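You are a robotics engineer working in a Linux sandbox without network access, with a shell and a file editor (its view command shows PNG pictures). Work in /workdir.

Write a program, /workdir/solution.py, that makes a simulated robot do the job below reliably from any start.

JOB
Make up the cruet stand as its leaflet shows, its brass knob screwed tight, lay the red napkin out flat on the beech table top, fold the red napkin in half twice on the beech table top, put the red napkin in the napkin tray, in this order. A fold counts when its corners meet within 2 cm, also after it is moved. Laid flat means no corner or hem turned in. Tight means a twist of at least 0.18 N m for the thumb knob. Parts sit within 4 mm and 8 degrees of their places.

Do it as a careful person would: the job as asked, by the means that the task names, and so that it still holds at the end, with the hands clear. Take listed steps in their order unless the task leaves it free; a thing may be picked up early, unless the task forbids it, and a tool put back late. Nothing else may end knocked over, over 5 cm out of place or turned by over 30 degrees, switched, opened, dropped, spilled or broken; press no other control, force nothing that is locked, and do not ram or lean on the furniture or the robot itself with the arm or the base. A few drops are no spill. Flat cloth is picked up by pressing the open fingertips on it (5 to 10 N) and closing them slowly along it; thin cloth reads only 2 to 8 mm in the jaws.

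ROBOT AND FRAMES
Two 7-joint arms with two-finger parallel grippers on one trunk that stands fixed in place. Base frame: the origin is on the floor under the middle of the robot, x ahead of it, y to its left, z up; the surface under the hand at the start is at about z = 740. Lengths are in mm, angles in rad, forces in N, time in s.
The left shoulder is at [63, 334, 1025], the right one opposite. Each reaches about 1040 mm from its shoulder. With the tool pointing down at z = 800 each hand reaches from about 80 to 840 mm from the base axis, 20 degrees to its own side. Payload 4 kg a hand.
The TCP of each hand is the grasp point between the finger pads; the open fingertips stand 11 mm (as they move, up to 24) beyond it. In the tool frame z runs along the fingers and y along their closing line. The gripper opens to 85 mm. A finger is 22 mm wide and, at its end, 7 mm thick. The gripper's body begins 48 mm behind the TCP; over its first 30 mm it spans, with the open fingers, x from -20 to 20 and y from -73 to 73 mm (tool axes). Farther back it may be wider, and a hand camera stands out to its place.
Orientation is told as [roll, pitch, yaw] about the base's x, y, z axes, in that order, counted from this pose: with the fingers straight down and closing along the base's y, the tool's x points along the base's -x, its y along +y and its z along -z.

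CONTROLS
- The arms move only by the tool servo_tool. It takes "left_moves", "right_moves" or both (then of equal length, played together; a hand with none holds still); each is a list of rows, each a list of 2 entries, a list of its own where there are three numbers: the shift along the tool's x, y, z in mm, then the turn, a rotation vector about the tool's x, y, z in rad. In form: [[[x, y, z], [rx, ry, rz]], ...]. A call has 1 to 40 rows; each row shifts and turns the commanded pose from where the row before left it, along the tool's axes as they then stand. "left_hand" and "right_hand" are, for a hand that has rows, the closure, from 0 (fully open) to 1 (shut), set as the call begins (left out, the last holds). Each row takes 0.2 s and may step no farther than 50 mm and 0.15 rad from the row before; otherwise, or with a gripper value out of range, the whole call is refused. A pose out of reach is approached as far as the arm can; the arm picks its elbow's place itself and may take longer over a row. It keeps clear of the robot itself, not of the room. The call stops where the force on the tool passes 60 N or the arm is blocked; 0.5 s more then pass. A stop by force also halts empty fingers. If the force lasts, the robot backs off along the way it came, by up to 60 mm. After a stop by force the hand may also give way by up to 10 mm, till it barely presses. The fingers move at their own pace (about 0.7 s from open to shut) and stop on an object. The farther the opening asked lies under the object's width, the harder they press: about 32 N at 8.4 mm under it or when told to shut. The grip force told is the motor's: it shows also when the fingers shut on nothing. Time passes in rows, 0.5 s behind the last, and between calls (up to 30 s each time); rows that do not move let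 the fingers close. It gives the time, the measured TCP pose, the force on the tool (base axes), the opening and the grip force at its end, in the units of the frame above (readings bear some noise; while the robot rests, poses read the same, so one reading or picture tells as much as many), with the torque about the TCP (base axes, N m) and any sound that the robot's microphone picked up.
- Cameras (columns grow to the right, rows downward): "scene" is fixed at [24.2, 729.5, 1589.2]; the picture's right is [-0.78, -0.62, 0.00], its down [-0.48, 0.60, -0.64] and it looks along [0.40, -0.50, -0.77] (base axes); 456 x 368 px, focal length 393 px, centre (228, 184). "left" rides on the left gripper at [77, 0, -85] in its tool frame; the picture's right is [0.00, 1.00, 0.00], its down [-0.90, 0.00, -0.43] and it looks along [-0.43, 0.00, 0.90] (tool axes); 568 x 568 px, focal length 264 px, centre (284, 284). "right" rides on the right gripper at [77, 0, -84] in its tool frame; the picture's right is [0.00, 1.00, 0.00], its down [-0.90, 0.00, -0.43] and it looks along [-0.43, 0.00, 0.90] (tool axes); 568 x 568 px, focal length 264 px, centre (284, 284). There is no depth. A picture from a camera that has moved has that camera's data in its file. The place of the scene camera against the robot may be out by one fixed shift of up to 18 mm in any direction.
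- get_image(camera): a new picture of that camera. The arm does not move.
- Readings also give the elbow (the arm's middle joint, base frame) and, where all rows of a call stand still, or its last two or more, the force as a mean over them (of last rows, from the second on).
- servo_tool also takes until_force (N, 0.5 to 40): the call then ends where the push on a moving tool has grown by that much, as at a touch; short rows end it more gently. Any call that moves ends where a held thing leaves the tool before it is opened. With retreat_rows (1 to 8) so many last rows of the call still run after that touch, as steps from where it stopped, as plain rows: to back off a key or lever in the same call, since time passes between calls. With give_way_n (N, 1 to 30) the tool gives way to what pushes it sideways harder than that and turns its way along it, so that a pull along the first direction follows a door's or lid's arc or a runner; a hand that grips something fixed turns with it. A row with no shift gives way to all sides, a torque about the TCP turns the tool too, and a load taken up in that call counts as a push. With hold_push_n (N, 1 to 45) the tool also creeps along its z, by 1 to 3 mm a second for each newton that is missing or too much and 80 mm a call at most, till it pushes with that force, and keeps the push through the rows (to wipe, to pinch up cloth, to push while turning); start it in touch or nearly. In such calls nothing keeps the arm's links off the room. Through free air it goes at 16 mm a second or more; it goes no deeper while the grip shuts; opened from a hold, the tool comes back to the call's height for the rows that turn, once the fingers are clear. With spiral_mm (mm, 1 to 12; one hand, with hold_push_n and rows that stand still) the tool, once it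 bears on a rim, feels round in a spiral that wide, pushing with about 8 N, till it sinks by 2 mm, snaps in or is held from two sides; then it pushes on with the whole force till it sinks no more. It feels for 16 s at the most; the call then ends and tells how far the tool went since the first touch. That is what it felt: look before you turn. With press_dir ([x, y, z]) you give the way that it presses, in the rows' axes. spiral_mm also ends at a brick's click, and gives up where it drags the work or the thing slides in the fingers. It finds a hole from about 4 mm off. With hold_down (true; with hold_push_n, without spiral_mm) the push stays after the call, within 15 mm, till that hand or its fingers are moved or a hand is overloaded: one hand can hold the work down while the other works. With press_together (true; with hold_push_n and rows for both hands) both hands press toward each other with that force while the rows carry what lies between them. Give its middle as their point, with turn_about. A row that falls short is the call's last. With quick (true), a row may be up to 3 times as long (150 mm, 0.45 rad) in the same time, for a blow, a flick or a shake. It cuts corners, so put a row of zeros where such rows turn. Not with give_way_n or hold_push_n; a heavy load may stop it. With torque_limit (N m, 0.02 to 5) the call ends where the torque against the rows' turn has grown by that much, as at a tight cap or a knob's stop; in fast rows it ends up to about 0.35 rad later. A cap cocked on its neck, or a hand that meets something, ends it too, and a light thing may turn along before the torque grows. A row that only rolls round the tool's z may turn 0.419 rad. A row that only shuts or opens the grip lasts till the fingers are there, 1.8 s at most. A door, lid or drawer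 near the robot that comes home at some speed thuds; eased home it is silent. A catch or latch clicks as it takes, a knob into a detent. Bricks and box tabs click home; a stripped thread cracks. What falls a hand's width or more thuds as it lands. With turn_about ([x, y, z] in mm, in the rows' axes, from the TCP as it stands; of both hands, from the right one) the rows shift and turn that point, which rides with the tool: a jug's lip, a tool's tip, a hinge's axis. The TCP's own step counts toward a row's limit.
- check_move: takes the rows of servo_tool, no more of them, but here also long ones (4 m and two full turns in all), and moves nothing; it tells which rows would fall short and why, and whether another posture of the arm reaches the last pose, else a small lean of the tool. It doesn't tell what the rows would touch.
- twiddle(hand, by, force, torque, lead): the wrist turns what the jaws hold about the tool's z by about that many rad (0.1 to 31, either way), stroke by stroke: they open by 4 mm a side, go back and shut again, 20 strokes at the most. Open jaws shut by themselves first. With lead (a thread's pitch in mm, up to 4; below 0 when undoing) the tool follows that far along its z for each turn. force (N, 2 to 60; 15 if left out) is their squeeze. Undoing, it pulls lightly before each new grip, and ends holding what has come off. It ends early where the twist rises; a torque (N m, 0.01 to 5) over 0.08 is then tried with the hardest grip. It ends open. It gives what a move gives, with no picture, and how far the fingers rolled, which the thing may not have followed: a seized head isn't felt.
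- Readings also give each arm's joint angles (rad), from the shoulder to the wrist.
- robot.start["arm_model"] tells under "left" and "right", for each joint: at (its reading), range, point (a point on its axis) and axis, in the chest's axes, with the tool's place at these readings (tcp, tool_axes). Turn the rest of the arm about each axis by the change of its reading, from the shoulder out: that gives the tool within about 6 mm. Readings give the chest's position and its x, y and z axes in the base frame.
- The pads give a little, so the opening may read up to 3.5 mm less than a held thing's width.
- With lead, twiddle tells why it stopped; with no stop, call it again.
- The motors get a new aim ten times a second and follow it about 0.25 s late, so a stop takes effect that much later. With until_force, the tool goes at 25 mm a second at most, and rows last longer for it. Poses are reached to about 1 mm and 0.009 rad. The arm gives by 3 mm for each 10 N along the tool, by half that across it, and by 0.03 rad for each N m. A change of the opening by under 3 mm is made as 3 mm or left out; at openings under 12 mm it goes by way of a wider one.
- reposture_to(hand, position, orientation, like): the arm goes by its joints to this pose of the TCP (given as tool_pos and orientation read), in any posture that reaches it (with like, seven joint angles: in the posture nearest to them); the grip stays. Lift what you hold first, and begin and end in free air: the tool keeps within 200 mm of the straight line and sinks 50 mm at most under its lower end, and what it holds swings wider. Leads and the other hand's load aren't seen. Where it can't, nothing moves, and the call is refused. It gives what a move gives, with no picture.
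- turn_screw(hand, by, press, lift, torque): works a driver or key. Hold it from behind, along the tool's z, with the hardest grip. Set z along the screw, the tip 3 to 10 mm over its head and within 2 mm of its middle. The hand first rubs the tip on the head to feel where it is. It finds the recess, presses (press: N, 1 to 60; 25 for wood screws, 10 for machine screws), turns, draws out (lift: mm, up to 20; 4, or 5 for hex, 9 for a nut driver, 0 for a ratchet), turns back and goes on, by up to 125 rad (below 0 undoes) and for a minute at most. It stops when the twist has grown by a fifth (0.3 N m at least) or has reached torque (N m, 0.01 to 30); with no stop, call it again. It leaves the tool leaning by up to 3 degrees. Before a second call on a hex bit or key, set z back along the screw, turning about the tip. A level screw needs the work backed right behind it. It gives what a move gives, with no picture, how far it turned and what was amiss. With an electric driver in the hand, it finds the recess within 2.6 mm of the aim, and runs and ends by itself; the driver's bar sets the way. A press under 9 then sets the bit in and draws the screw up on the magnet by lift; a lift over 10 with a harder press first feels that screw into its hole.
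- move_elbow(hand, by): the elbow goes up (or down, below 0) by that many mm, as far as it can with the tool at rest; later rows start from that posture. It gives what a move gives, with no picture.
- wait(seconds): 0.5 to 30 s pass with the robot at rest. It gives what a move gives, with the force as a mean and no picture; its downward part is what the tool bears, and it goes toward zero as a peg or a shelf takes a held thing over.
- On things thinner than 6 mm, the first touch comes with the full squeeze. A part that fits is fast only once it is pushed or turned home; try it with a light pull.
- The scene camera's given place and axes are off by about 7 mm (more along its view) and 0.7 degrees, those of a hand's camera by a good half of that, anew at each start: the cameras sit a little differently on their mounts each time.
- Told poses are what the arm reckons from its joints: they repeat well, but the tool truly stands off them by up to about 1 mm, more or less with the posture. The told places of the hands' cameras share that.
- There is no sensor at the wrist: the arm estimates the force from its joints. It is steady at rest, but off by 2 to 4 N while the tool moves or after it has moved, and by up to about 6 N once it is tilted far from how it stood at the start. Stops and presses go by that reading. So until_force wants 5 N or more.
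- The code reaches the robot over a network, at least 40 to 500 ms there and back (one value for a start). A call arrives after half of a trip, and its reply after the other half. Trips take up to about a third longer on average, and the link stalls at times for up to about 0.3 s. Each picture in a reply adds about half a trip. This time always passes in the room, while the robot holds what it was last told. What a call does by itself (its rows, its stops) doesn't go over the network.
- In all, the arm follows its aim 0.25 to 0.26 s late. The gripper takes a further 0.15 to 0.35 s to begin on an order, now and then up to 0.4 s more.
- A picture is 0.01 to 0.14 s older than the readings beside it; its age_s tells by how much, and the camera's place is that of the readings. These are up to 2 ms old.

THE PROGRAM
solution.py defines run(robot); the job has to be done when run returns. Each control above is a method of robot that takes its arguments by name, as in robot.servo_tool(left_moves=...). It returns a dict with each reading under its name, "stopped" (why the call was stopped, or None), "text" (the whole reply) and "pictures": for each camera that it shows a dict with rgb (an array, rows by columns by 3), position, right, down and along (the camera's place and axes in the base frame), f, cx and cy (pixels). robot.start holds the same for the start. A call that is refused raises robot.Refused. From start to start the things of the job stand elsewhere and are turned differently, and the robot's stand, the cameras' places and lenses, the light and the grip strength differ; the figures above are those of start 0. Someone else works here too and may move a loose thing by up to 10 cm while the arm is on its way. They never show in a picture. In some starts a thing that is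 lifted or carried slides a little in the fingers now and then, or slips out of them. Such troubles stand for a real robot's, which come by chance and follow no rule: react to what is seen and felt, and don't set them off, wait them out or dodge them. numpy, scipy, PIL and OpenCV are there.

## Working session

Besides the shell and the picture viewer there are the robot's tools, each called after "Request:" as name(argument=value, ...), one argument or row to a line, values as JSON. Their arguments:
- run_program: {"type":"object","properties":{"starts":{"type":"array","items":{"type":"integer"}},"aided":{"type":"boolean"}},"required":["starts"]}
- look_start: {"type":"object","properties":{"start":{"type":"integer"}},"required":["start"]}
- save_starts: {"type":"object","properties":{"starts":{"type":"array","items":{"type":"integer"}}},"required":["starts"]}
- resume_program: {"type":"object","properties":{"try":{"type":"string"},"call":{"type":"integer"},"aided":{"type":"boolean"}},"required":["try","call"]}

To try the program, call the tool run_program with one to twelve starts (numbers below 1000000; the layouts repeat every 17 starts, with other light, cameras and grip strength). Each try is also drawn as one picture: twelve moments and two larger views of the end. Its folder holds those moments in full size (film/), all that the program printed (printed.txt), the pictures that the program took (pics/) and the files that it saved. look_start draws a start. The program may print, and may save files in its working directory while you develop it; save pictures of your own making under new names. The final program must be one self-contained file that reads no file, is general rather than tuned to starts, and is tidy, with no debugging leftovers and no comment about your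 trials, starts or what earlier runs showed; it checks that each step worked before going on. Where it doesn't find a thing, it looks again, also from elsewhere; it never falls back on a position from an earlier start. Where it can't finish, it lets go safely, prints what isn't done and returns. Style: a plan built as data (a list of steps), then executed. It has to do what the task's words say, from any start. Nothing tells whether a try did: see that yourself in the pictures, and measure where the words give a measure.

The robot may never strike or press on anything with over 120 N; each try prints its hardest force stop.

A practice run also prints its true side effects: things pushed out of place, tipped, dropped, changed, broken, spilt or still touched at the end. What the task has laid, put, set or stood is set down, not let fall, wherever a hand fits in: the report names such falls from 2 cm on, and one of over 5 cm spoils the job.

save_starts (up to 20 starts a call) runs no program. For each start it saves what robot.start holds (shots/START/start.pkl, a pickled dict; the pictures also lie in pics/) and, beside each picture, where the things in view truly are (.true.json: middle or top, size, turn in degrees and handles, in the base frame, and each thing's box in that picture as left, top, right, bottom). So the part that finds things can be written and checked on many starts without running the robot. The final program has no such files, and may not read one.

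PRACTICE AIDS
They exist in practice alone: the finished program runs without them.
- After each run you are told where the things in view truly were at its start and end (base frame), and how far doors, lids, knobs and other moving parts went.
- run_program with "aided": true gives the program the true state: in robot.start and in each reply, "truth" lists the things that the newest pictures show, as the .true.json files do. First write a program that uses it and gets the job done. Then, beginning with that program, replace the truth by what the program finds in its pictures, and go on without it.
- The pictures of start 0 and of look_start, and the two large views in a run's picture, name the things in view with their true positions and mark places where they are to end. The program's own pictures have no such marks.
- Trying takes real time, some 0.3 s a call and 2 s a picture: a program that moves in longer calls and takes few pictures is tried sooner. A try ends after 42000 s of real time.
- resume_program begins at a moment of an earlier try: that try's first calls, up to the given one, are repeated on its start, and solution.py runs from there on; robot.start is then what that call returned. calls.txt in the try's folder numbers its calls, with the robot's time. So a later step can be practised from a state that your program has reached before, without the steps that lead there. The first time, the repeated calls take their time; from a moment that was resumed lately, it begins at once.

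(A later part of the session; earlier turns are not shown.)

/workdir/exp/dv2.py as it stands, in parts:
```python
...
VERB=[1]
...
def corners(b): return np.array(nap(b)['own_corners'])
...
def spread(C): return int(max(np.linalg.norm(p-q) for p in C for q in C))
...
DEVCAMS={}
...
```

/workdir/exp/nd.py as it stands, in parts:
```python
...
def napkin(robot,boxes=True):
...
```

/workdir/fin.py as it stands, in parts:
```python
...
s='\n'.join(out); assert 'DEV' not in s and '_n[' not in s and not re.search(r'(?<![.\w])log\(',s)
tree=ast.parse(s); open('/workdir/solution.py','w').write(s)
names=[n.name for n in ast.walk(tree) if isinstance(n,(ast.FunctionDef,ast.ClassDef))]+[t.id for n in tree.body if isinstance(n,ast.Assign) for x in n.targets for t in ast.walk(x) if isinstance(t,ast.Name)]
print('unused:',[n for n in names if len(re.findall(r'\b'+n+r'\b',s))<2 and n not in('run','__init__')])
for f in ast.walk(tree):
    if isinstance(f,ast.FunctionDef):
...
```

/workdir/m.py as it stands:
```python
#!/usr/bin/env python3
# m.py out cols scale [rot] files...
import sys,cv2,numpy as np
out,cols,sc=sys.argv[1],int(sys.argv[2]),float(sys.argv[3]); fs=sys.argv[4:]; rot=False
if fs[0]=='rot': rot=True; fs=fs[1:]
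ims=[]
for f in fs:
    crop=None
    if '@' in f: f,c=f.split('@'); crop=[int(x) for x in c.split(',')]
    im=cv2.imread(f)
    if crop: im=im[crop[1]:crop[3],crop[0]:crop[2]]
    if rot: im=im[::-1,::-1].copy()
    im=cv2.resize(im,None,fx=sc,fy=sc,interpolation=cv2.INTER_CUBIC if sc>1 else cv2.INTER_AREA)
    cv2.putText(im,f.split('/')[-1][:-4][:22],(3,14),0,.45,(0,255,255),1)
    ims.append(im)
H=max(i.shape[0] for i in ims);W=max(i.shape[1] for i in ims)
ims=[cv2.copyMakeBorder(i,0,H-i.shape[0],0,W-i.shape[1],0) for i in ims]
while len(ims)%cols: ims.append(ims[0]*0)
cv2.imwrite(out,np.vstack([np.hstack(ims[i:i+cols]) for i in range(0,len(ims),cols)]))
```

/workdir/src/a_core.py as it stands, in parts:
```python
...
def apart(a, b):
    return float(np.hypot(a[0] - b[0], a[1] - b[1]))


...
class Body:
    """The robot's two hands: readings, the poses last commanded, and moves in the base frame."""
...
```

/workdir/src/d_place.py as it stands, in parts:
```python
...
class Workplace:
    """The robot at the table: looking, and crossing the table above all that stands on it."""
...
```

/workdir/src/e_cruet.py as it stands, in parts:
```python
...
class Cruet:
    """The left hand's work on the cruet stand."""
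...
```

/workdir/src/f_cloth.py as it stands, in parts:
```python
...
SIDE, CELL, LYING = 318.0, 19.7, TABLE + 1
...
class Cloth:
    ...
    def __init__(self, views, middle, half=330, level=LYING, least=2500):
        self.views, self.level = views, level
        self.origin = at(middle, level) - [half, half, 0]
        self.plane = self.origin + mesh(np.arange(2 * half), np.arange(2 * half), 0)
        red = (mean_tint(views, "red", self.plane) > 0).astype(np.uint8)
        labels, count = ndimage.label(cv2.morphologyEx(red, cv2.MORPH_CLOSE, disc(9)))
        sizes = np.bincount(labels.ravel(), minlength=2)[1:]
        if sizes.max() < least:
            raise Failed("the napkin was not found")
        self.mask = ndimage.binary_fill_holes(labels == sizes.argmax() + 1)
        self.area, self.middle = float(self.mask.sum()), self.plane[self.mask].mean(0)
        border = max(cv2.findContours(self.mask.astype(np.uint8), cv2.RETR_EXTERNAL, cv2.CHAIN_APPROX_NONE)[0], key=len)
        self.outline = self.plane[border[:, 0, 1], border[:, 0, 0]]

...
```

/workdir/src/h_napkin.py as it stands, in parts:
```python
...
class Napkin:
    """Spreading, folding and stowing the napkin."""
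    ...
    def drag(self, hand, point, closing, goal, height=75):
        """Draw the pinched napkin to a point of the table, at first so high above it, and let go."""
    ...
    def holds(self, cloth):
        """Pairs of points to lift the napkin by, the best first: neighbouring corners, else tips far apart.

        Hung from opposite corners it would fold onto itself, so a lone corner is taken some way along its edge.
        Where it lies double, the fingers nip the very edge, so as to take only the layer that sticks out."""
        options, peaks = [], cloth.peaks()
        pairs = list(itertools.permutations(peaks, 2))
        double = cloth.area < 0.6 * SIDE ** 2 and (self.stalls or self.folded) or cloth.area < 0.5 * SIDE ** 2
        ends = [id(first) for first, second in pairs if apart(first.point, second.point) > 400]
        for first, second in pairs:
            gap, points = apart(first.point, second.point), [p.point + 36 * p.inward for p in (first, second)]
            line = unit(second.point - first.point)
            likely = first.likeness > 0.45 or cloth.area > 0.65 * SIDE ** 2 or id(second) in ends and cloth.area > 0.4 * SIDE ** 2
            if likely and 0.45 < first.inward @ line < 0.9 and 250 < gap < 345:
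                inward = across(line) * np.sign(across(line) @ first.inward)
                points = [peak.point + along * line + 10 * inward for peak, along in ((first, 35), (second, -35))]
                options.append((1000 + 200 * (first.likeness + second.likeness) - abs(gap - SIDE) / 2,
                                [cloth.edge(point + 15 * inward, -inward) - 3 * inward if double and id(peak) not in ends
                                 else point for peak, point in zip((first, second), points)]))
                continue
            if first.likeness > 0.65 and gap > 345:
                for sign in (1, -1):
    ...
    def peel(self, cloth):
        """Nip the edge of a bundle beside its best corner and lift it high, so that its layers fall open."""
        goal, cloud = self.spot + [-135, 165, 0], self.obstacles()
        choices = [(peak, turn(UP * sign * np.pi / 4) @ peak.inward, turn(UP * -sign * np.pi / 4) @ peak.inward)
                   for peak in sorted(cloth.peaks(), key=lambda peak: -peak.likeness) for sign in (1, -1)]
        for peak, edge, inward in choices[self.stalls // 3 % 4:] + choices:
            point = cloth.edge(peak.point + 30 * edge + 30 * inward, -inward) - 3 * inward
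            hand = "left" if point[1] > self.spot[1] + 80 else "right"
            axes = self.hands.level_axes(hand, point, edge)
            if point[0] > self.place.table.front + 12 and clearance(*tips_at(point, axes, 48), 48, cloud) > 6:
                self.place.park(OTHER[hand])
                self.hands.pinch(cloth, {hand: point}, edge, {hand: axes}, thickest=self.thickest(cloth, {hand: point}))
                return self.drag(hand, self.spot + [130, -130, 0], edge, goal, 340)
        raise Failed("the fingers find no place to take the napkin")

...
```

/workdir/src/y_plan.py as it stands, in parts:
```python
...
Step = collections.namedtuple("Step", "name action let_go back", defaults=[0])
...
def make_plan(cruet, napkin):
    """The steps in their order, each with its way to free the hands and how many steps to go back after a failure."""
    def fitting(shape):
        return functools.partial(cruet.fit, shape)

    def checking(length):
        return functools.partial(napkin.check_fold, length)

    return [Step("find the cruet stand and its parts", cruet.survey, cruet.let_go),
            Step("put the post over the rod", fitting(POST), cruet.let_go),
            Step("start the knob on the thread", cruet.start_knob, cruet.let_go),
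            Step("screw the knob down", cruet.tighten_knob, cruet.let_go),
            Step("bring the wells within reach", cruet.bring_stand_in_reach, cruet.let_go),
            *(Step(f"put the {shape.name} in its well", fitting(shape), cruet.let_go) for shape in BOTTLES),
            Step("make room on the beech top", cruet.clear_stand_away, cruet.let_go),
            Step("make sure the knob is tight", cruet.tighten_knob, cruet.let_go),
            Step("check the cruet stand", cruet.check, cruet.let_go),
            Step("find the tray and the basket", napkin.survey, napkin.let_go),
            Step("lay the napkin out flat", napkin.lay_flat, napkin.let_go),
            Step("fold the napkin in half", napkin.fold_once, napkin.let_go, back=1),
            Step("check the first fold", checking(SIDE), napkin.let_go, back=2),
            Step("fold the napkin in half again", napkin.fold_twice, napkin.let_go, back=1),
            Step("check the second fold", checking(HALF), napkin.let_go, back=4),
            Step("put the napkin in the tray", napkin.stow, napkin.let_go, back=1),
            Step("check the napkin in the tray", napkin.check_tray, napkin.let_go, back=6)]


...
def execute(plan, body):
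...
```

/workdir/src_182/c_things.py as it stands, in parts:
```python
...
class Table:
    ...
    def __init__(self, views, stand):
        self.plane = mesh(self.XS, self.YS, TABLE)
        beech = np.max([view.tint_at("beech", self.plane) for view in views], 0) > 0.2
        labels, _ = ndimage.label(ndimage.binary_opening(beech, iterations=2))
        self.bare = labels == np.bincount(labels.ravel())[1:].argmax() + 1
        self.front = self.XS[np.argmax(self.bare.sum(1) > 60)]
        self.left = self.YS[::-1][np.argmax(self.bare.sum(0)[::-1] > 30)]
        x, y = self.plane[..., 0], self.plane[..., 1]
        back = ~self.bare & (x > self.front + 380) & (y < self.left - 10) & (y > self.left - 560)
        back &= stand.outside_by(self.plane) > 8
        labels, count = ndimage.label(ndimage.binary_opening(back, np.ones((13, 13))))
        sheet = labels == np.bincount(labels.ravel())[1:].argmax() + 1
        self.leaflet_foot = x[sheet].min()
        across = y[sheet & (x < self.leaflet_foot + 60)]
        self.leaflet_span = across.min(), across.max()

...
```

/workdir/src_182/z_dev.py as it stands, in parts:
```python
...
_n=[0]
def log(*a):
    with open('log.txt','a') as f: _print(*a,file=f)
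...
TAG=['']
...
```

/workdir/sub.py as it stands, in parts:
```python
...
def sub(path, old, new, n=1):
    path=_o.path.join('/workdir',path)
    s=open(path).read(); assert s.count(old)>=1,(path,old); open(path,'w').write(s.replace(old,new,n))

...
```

```bash
cd /workdir && cat > t3.py <<'E'
import re,glob,ast,numpy as np
for f in sorted(glob.glob('/workdir/runs/18[02]_*/log.txt')):
    on=False;out=[];k=0;lastw={'L':85,'R':85}
    for l in open(f):
        if m:=re.match(r'>> look call (\d+).*open (\S+) area \S+ (.*)',l):
            if on: out.append(f'\n     {float(m[2])*100:.0f} #{m[1]} {m[3][:110]}'.replace(', ',' ').replace('] [','|')); k+=1
            if k>3: on=False
        elif 'RESULT2' in l: on=True; k=0
        elif on and k and (m:=re.match(r'#\d+ \S+ servo ([LR])\d+ (\[.*?\]).* w(\S+) g',l)):
            w=float(m[3])
            if w<15 and lastw[m[1]]>15: out.append(f'<{m[1]} {np.round(ast.literal_eval(m[2])[:2]).astype(int)} w{w}>')
            lastw[m[1]]=w
    if out: print(f.split('/')[3][-3:],*out)
E
python3 t3.py | cut -c1-200
```

```text
137 
     27 #562 order 0213 [428 -340 746|[7 13 0|8 12 1|12 -3 1]] SPREAD 16 16 <R [ 439 -213] w1.6> 
     32 #582 32 [331 165 734|7 -46 6] 01 [332 82 735|6 32 6] <R [469  84] w1.9> 
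     31 #602 order 0123 [335 167 706|[13 -52 35|12 -47 35|13 -8 35]] SPREAD 64 53 <L [383 250] w1.6> 
     57 #643 [[578 213 757|567 -30 742|506 -32 741|546 283 741]] 
     32 #873 [[431 -341 748|420 -112 741|450 -347 747|437 -350 746]] <R [ 448 -201] w4.5> 
     28 #894 [[414 142 742|413 130 741|538 6 759|435 -3 741]] <R [421  23] w2.9> 
     41 #915 [[585 109 741|614 18 741|605 84 742|401 237 749]] <L [425 247] w2.4>
139 
     26 #549 order 2013 [342 -292 746|[3 -6 1|2 1 1|8 11 3]] SPREAD 17 17 <R [ 352 -159] w2.2> 
     30 #572 32 [290 221 741|-14 -69 0] 10 [277 151 742|0 -6 3] <R [283 176] w3.2> <R [276 173] w2.9> 
     44 #601 [[348 298 749|534 122 741|594 61 741|506 172 740]] <L [384 284] w2.9> 
     40 #643 [[364 343 746|493 131 744|363 3 745|474 133 744]]
142 
     36 #586 [[386 -427 763|387 -444 761|388 -427 758|439 -157 748]] <R [ 392 -312] w2.4> 
     27 #608 order 2130 [288 72 736|[-1 42 4|23 46 5|-1 47 7]] SPREAD 51 51 <L [485 121] w0.0> <L [478 121] w2.8> <L [534  28] w1.6> 
     19 #631 [[408 64 746|430 69 741|439 53 741|518 119 741]] <L [412 112] w4.8> <L [404 112] w3.2> <L [398 114] w2.8> <L [500  19] w2.0> 
     19 #662 [[463 25 748|480 -1 741|590 77 741|512 10 741]]
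143 
     26 #711 order 2130 [384 -103 741|[3 4 1|15 6 2|24 -18 9]] SPREAD 31 30 <R [516 -88] w2.0> 
     20 #732 10 [432 191 740|-22 -29 1] 32 [442 158 743|13 -51 8] <R [450 140] w0.0> <R [455 144] w3.2> <R [453 136] w3.2> 
     21 #762 order 0231 [493 134 741|[17 -27 0|-24 -8 3|6 39 11]] SPREAD 67 66 <R [490 135] w2.9> 
     30 #783 [[566 93 743|539 119 741|620 -50 743|602 96 741]]
144 
     25 #540 order 1320 [488 -372 749|[0 2 2|7 -12 6|4 -12 9]] SPREAD 16 15 <R [ 501 -250] w3.2> 
     27 #562 order 1023 [384 133 744|[-3 -8 2|-4 -10 2|18 1 2]] SPREAD 24 24 <L [469 253] w3.2> 
     20 #583 [[451 210 741|480 144 741|499 152 740|380 179 662]] <R [490  81] w5.3> 
     13 #609 [[436 212 741|466 179 764|488 151 747|376 166 640]]
147 
     46 #713 21 [326 -73 741|-12 -22 3] 03 [334 -369 746|15 2 9] <R [349 -98] w3.0> 
     51 #738 12 [319 299 741|10 11 0] 03 [220 7 723|8 25 16] <L [335 266] w10.7> 
     39 #778 21 [620 282 741|-13 -47 1] 03 [484 -18 741|66 18 1] <L [669 223] w1.9> <R [496  20] w4.4> 
     42 #820 [[340 -36 741|479 183 752|280 351 745|504 208 747]]
150 
     26 #624 order 1230 [419 -439 746|[6 -3 0|8 -3 0|-1 2 2]] SPREAD 10 10 <R [ 440 -319] w1.7> 
     31 #646 [[327 135 736|337 45 741|341 44 741|343 45 740]] <L [415 176] w4.4> 
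     33 #687 03 [583 97 741|-18 -64 0] 12 [549 -33 741|7 -13 0] <L [677 120] w9.2> <R [587 -26] w2.7> 
     49 #727 [[339 144 665|417 -92 753|386 -127 741|558 124 741]]
151 
     52 #692 [[557 -168 751|345 -25 741|329 -32 741|391 -325 746]] <R [472 -24] w2.9> 
     49 #710 [[496 181 747|266 297 692|285 277 665|396 25 741]] <L [336 331] w2.3> <R [347 123] w4.7> 
     39 #750 [[481 108 753|342 250 741|367 201 741|391 -4 741]] <L [324 257] w3.6> <R [427  42] w6.0> 
     51 #793 [[700 44 758|554 302 749|512 296 746|554 -2 741]]
152 
     25 #639 order 3210 [479 -493 746|[-6 1 4|0 1 5|-6 6 9]] SPREAD 12 8 <R [ 482 -362] w3.6> 
     28 #661 order 1302 [402 88 741|[5 -55 0|-7 -5 3|3 -58 5]] SPREAD 58 58 <L [588 124] w3.6> <L [594 126] w3.6> <L [602 130] w2.4> 
     19 #695 32 [505 48 741|-35 -56 6] 10 [442 21 742|-5 -17 2] <R [459  25] w4.4> 
     18 #716 order 0312 [674 -120 741|[10 52 0|-5 9 1|28 5 9]] SPREAD 52 52
153 
     27 #600 order 2130 [384 -305 746|[-8 6 4|9 7 9|-5 7 12]] SPREAD 17 17 <R [ 387 -180] w2.4> 
     28 #620 30 [292 231 744|-12 -5 6] 12 [283 223 738|9 -68 3] <R [320 142] w1.9> 
     38 #642 [[588 85 746|457 217 741|323 306 762|515 176 740]] <L [339 296] w2.9> 
     42 #681 [[345 -60 746|491 179 741|335 384 744|472 116 744]]
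155 
     26 #568 order 2103 [287 73 713|[-2 15 2|-7 -10 15|-5 -4 25]] SPREAD 29 25 <R [428 188] w2.3> 
     26 #589 01 [478 232 741|-45 -33 0] 23 [400 215 741|-20 -14 1] <R [337 213] w2.3> 
     27 #611 [[435 307 754|383 272 756|472 230 741|366 381 752]] <L [314 358] w3.1> <R [424 235] w5.5> 
     35 #654 [[475 293 741|322 196 744|373 63 741|340 339 742]]
161 
     26 #730 order 3021 [490 -405 746|[-22 15 3|-11 5 4|-10 0 6]] SPREAD 26 26 <R [ 483 -269] w2.3> 
     29 #751 order 0132 [393 145 739|[9 -15 2|24 -51 2|17 -53 8]] SPREAD 56 56 <L [568 228] w1.7> 
     31 #771 03 [542 126 742|57 12 6] 12 [567 90 740|-8 -71 1] <L [446 198] w1.7> 
     44 #811 [[614 223 752|625 95 741|415 -73 745|563 164 742]]
162 
     25 #669 order 2103 [436 -456 746|[-4 0 2|-5 9 6|11 10 6]] SPREAD 18 18 <R [ 440 -321] w2.3> 
     29 #692 order 2130 [346 23 741|[-2 -2 1|13 65 2|2 4 10]] SPREAD 68 68 <R [372  11] w4.3> 
     39 #714 10 [384 180 754|0 54 4] 32 [534 41 742|-5 -72 4] <L [391 195] w2.3> 
     89 #753 [[618 226 741|366 158 741|389 -149 741|693 -77 741]]
165 
     24 #638 order 0123 [332 -398 746|[20 -13 1|28 -7 1|14 -1 5]] SPREAD 28 28 <R [ 352 -272] w2.4> 
     30 #665 30 [280 142 741|-24 -64 1] 12 [266 62 741|9 3 0] <R [278  56] w2.4> <L [400 420] w1.5> 
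     23 #685 [[584 -131 745|567 -137 741|607 -118 746|538 -56 741]] <R [500  40] w4.8> 
     43 #709 [[321 43 741|581 1 741|506 -50 747|393 159 769]]
```

```bash
cd /workdir && python3 m.py v/a.png 6 0.62 $(for s in 153 155 157 163 165 166; do echo runs/182_start$s/s02_look.png; done) $(for s in 153 155 157 163 165 166; do echo runs/182_start$s/s03_look.png; done) runs/182_start153/s1[6-9]_look.png runs/182_start153/s2[01]_look.png $(ls runs/180_start139/s*_look.png | tail -8 | head -7 | tail -6)
```

```text
(no output)
```

View /workdir/v/a.png

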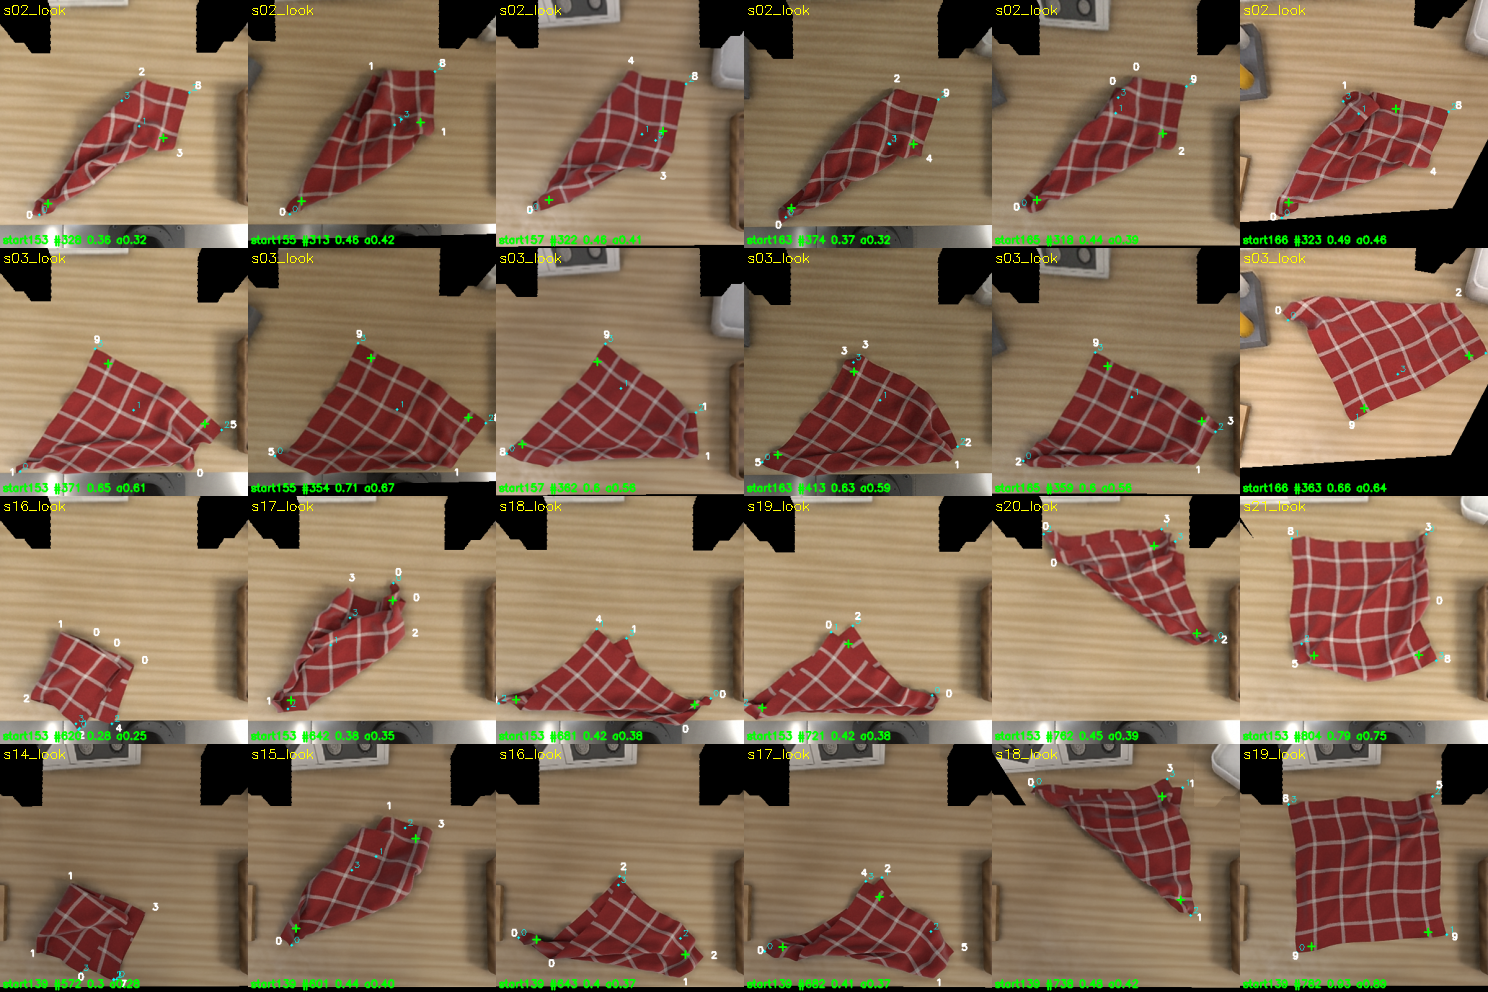

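```bash
cd /workdir && cat > /tmp/ed.py <<'E'
exec(open('/workdir/sub.py').read())
f='src/h_napkin.py'
sub(f,'''        ends = [id(first) for first, second in pairs if apart(first.point, second.point) > 400]
''','''        ends = {id(first): first.point for first, second in pairs if apart(first.point, second.point) > 380}
''')
sub(f,'''            likely = first.likeness > 0.45 or cloth.area > 0.65 * SIDE ** 2 or id(second) in ends and cloth.area > 0.4 * SIDE ** 2
''','''            apex = id(second) in ends and min(apart(first.point, end) for end in ends.values()) > 205
            likely = first.likeness > 0.45 or cloth.area > 0.65 * SIDE ** 2 or apex
''')
sub(f,'self.drag(hand, self.spot + [130, -130, 0], edge, goal, 340)','self.drag(hand, self.spot + [150, -160, 0], edge, goal, 410)')
sub('src/c_things.py','labels, count = ndimage.label','labels, _ = ndimage.label')
sub('src/f_cloth.py','labels, count = ndimage.label','labels, _ = ndimage.label')
sub('src/y_plan.py','''napkin.check_tray, napkin.let_go, back=6)]''','''napkin.check_tray, napkin.let_go, back=6),
            Step("draw the hand clear", functools.partial(napkin.place.park, "right"), napkin.let_go)]''')
E
python3 /tmp/ed.py; python3 fin.py
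cat > exp/full.py <<'E'
VERB[0]=2
DEVCAMS.update(lifted='r'); _D=DEV
def pairs(C):
    return min(max(np.linalg.norm(C[a]-C[b]),np.linalg.norm(C[c]-C[d])) for a,b,c,d in ((0,1,3,2),(0,3,1,2)))
def DEV(o,tag,*a):
    if tag in('c72','c38','c16','goal','drag','releasedright','releasedleft','over0.5','over0.06','over0.18','over0.33','over0.7','over0.85','open','unpinched'): return
    if tag[:4] in('taut','pinc','laid') and STEP[0].startswith('lay'): return log('>>  ',tag)
    _D(o,tag,*a)
    if tag in('strip','packet','stowed'):
        C=corners(o.body); log('>> RESULT%d'%(1+('strip','packet','stowed').index(tag)),round(pairs(C)) if tag=='strip' else spread(C))
T0=_time.time(); CAP=66*60; STEP=['']
_lg=Body.call
def _capped(self,control,**a):
    if _time.time()-T0>CAP: log('!! TIME CAP'); raise SystemExit
    return _lg(self,control,**a)
Body.call=_capped
_co=carry_out
def carry_out(step):
    STEP[0]=step.name; ok=_co(step)
    n={'lay the napkin out flat':'flat','fold the napkin in half again':'fold2'}.get(step.name,step.name)
    log(f'>> == {n}: {ok} call {_n[0]} real {(_time.time()-T0)/60:.0f} min'); return ok
_cc=Napkin.check_corner
def _cc2(self,side,level):
    TAG[0]=f'corner{side} {level}'
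    try: return _cc(self,side,level)
    finally: TAG[0]=''
Napkin.check_corner=_cc2
def run(robot):
    place=Workplace(robot); cruet=Cruet(place); nk=Napkin(place,cruet); plan=make_plan(cruet,nk)
    execute(plan,place.body)
    while STEP[0]=='draw the hand clear' and _time.time()-T0<CAP-12*60:
        log('!! FAILED DONE'); execute(plan[[s.name for s in plan].index('lay the napkin out flat'):],place.body)
    log('!! FAILED END',STEP[0][:8])
E
sed -i 's/^        elif l.startswith(.>>   missed.): o.append(.m.)/&\n        elif m:=re.match(r">>   meet (.*)",l): o.append("("+m[1]+")")/' sq.py; grep -n meet sq.py
S=0 ./mk.sh exp/dv2.py exp/full.py; rm -rf src_183; cp -r src src_183; df -h . | tail -1
```

```text
unused: []
undefined: set() lines 2532 widest 142
9:        elif m:=re.match(r">>   meet (.*)",l): o.append("("+m[1]+")")
/dev/vda        252G   12G   71G  14% /
```

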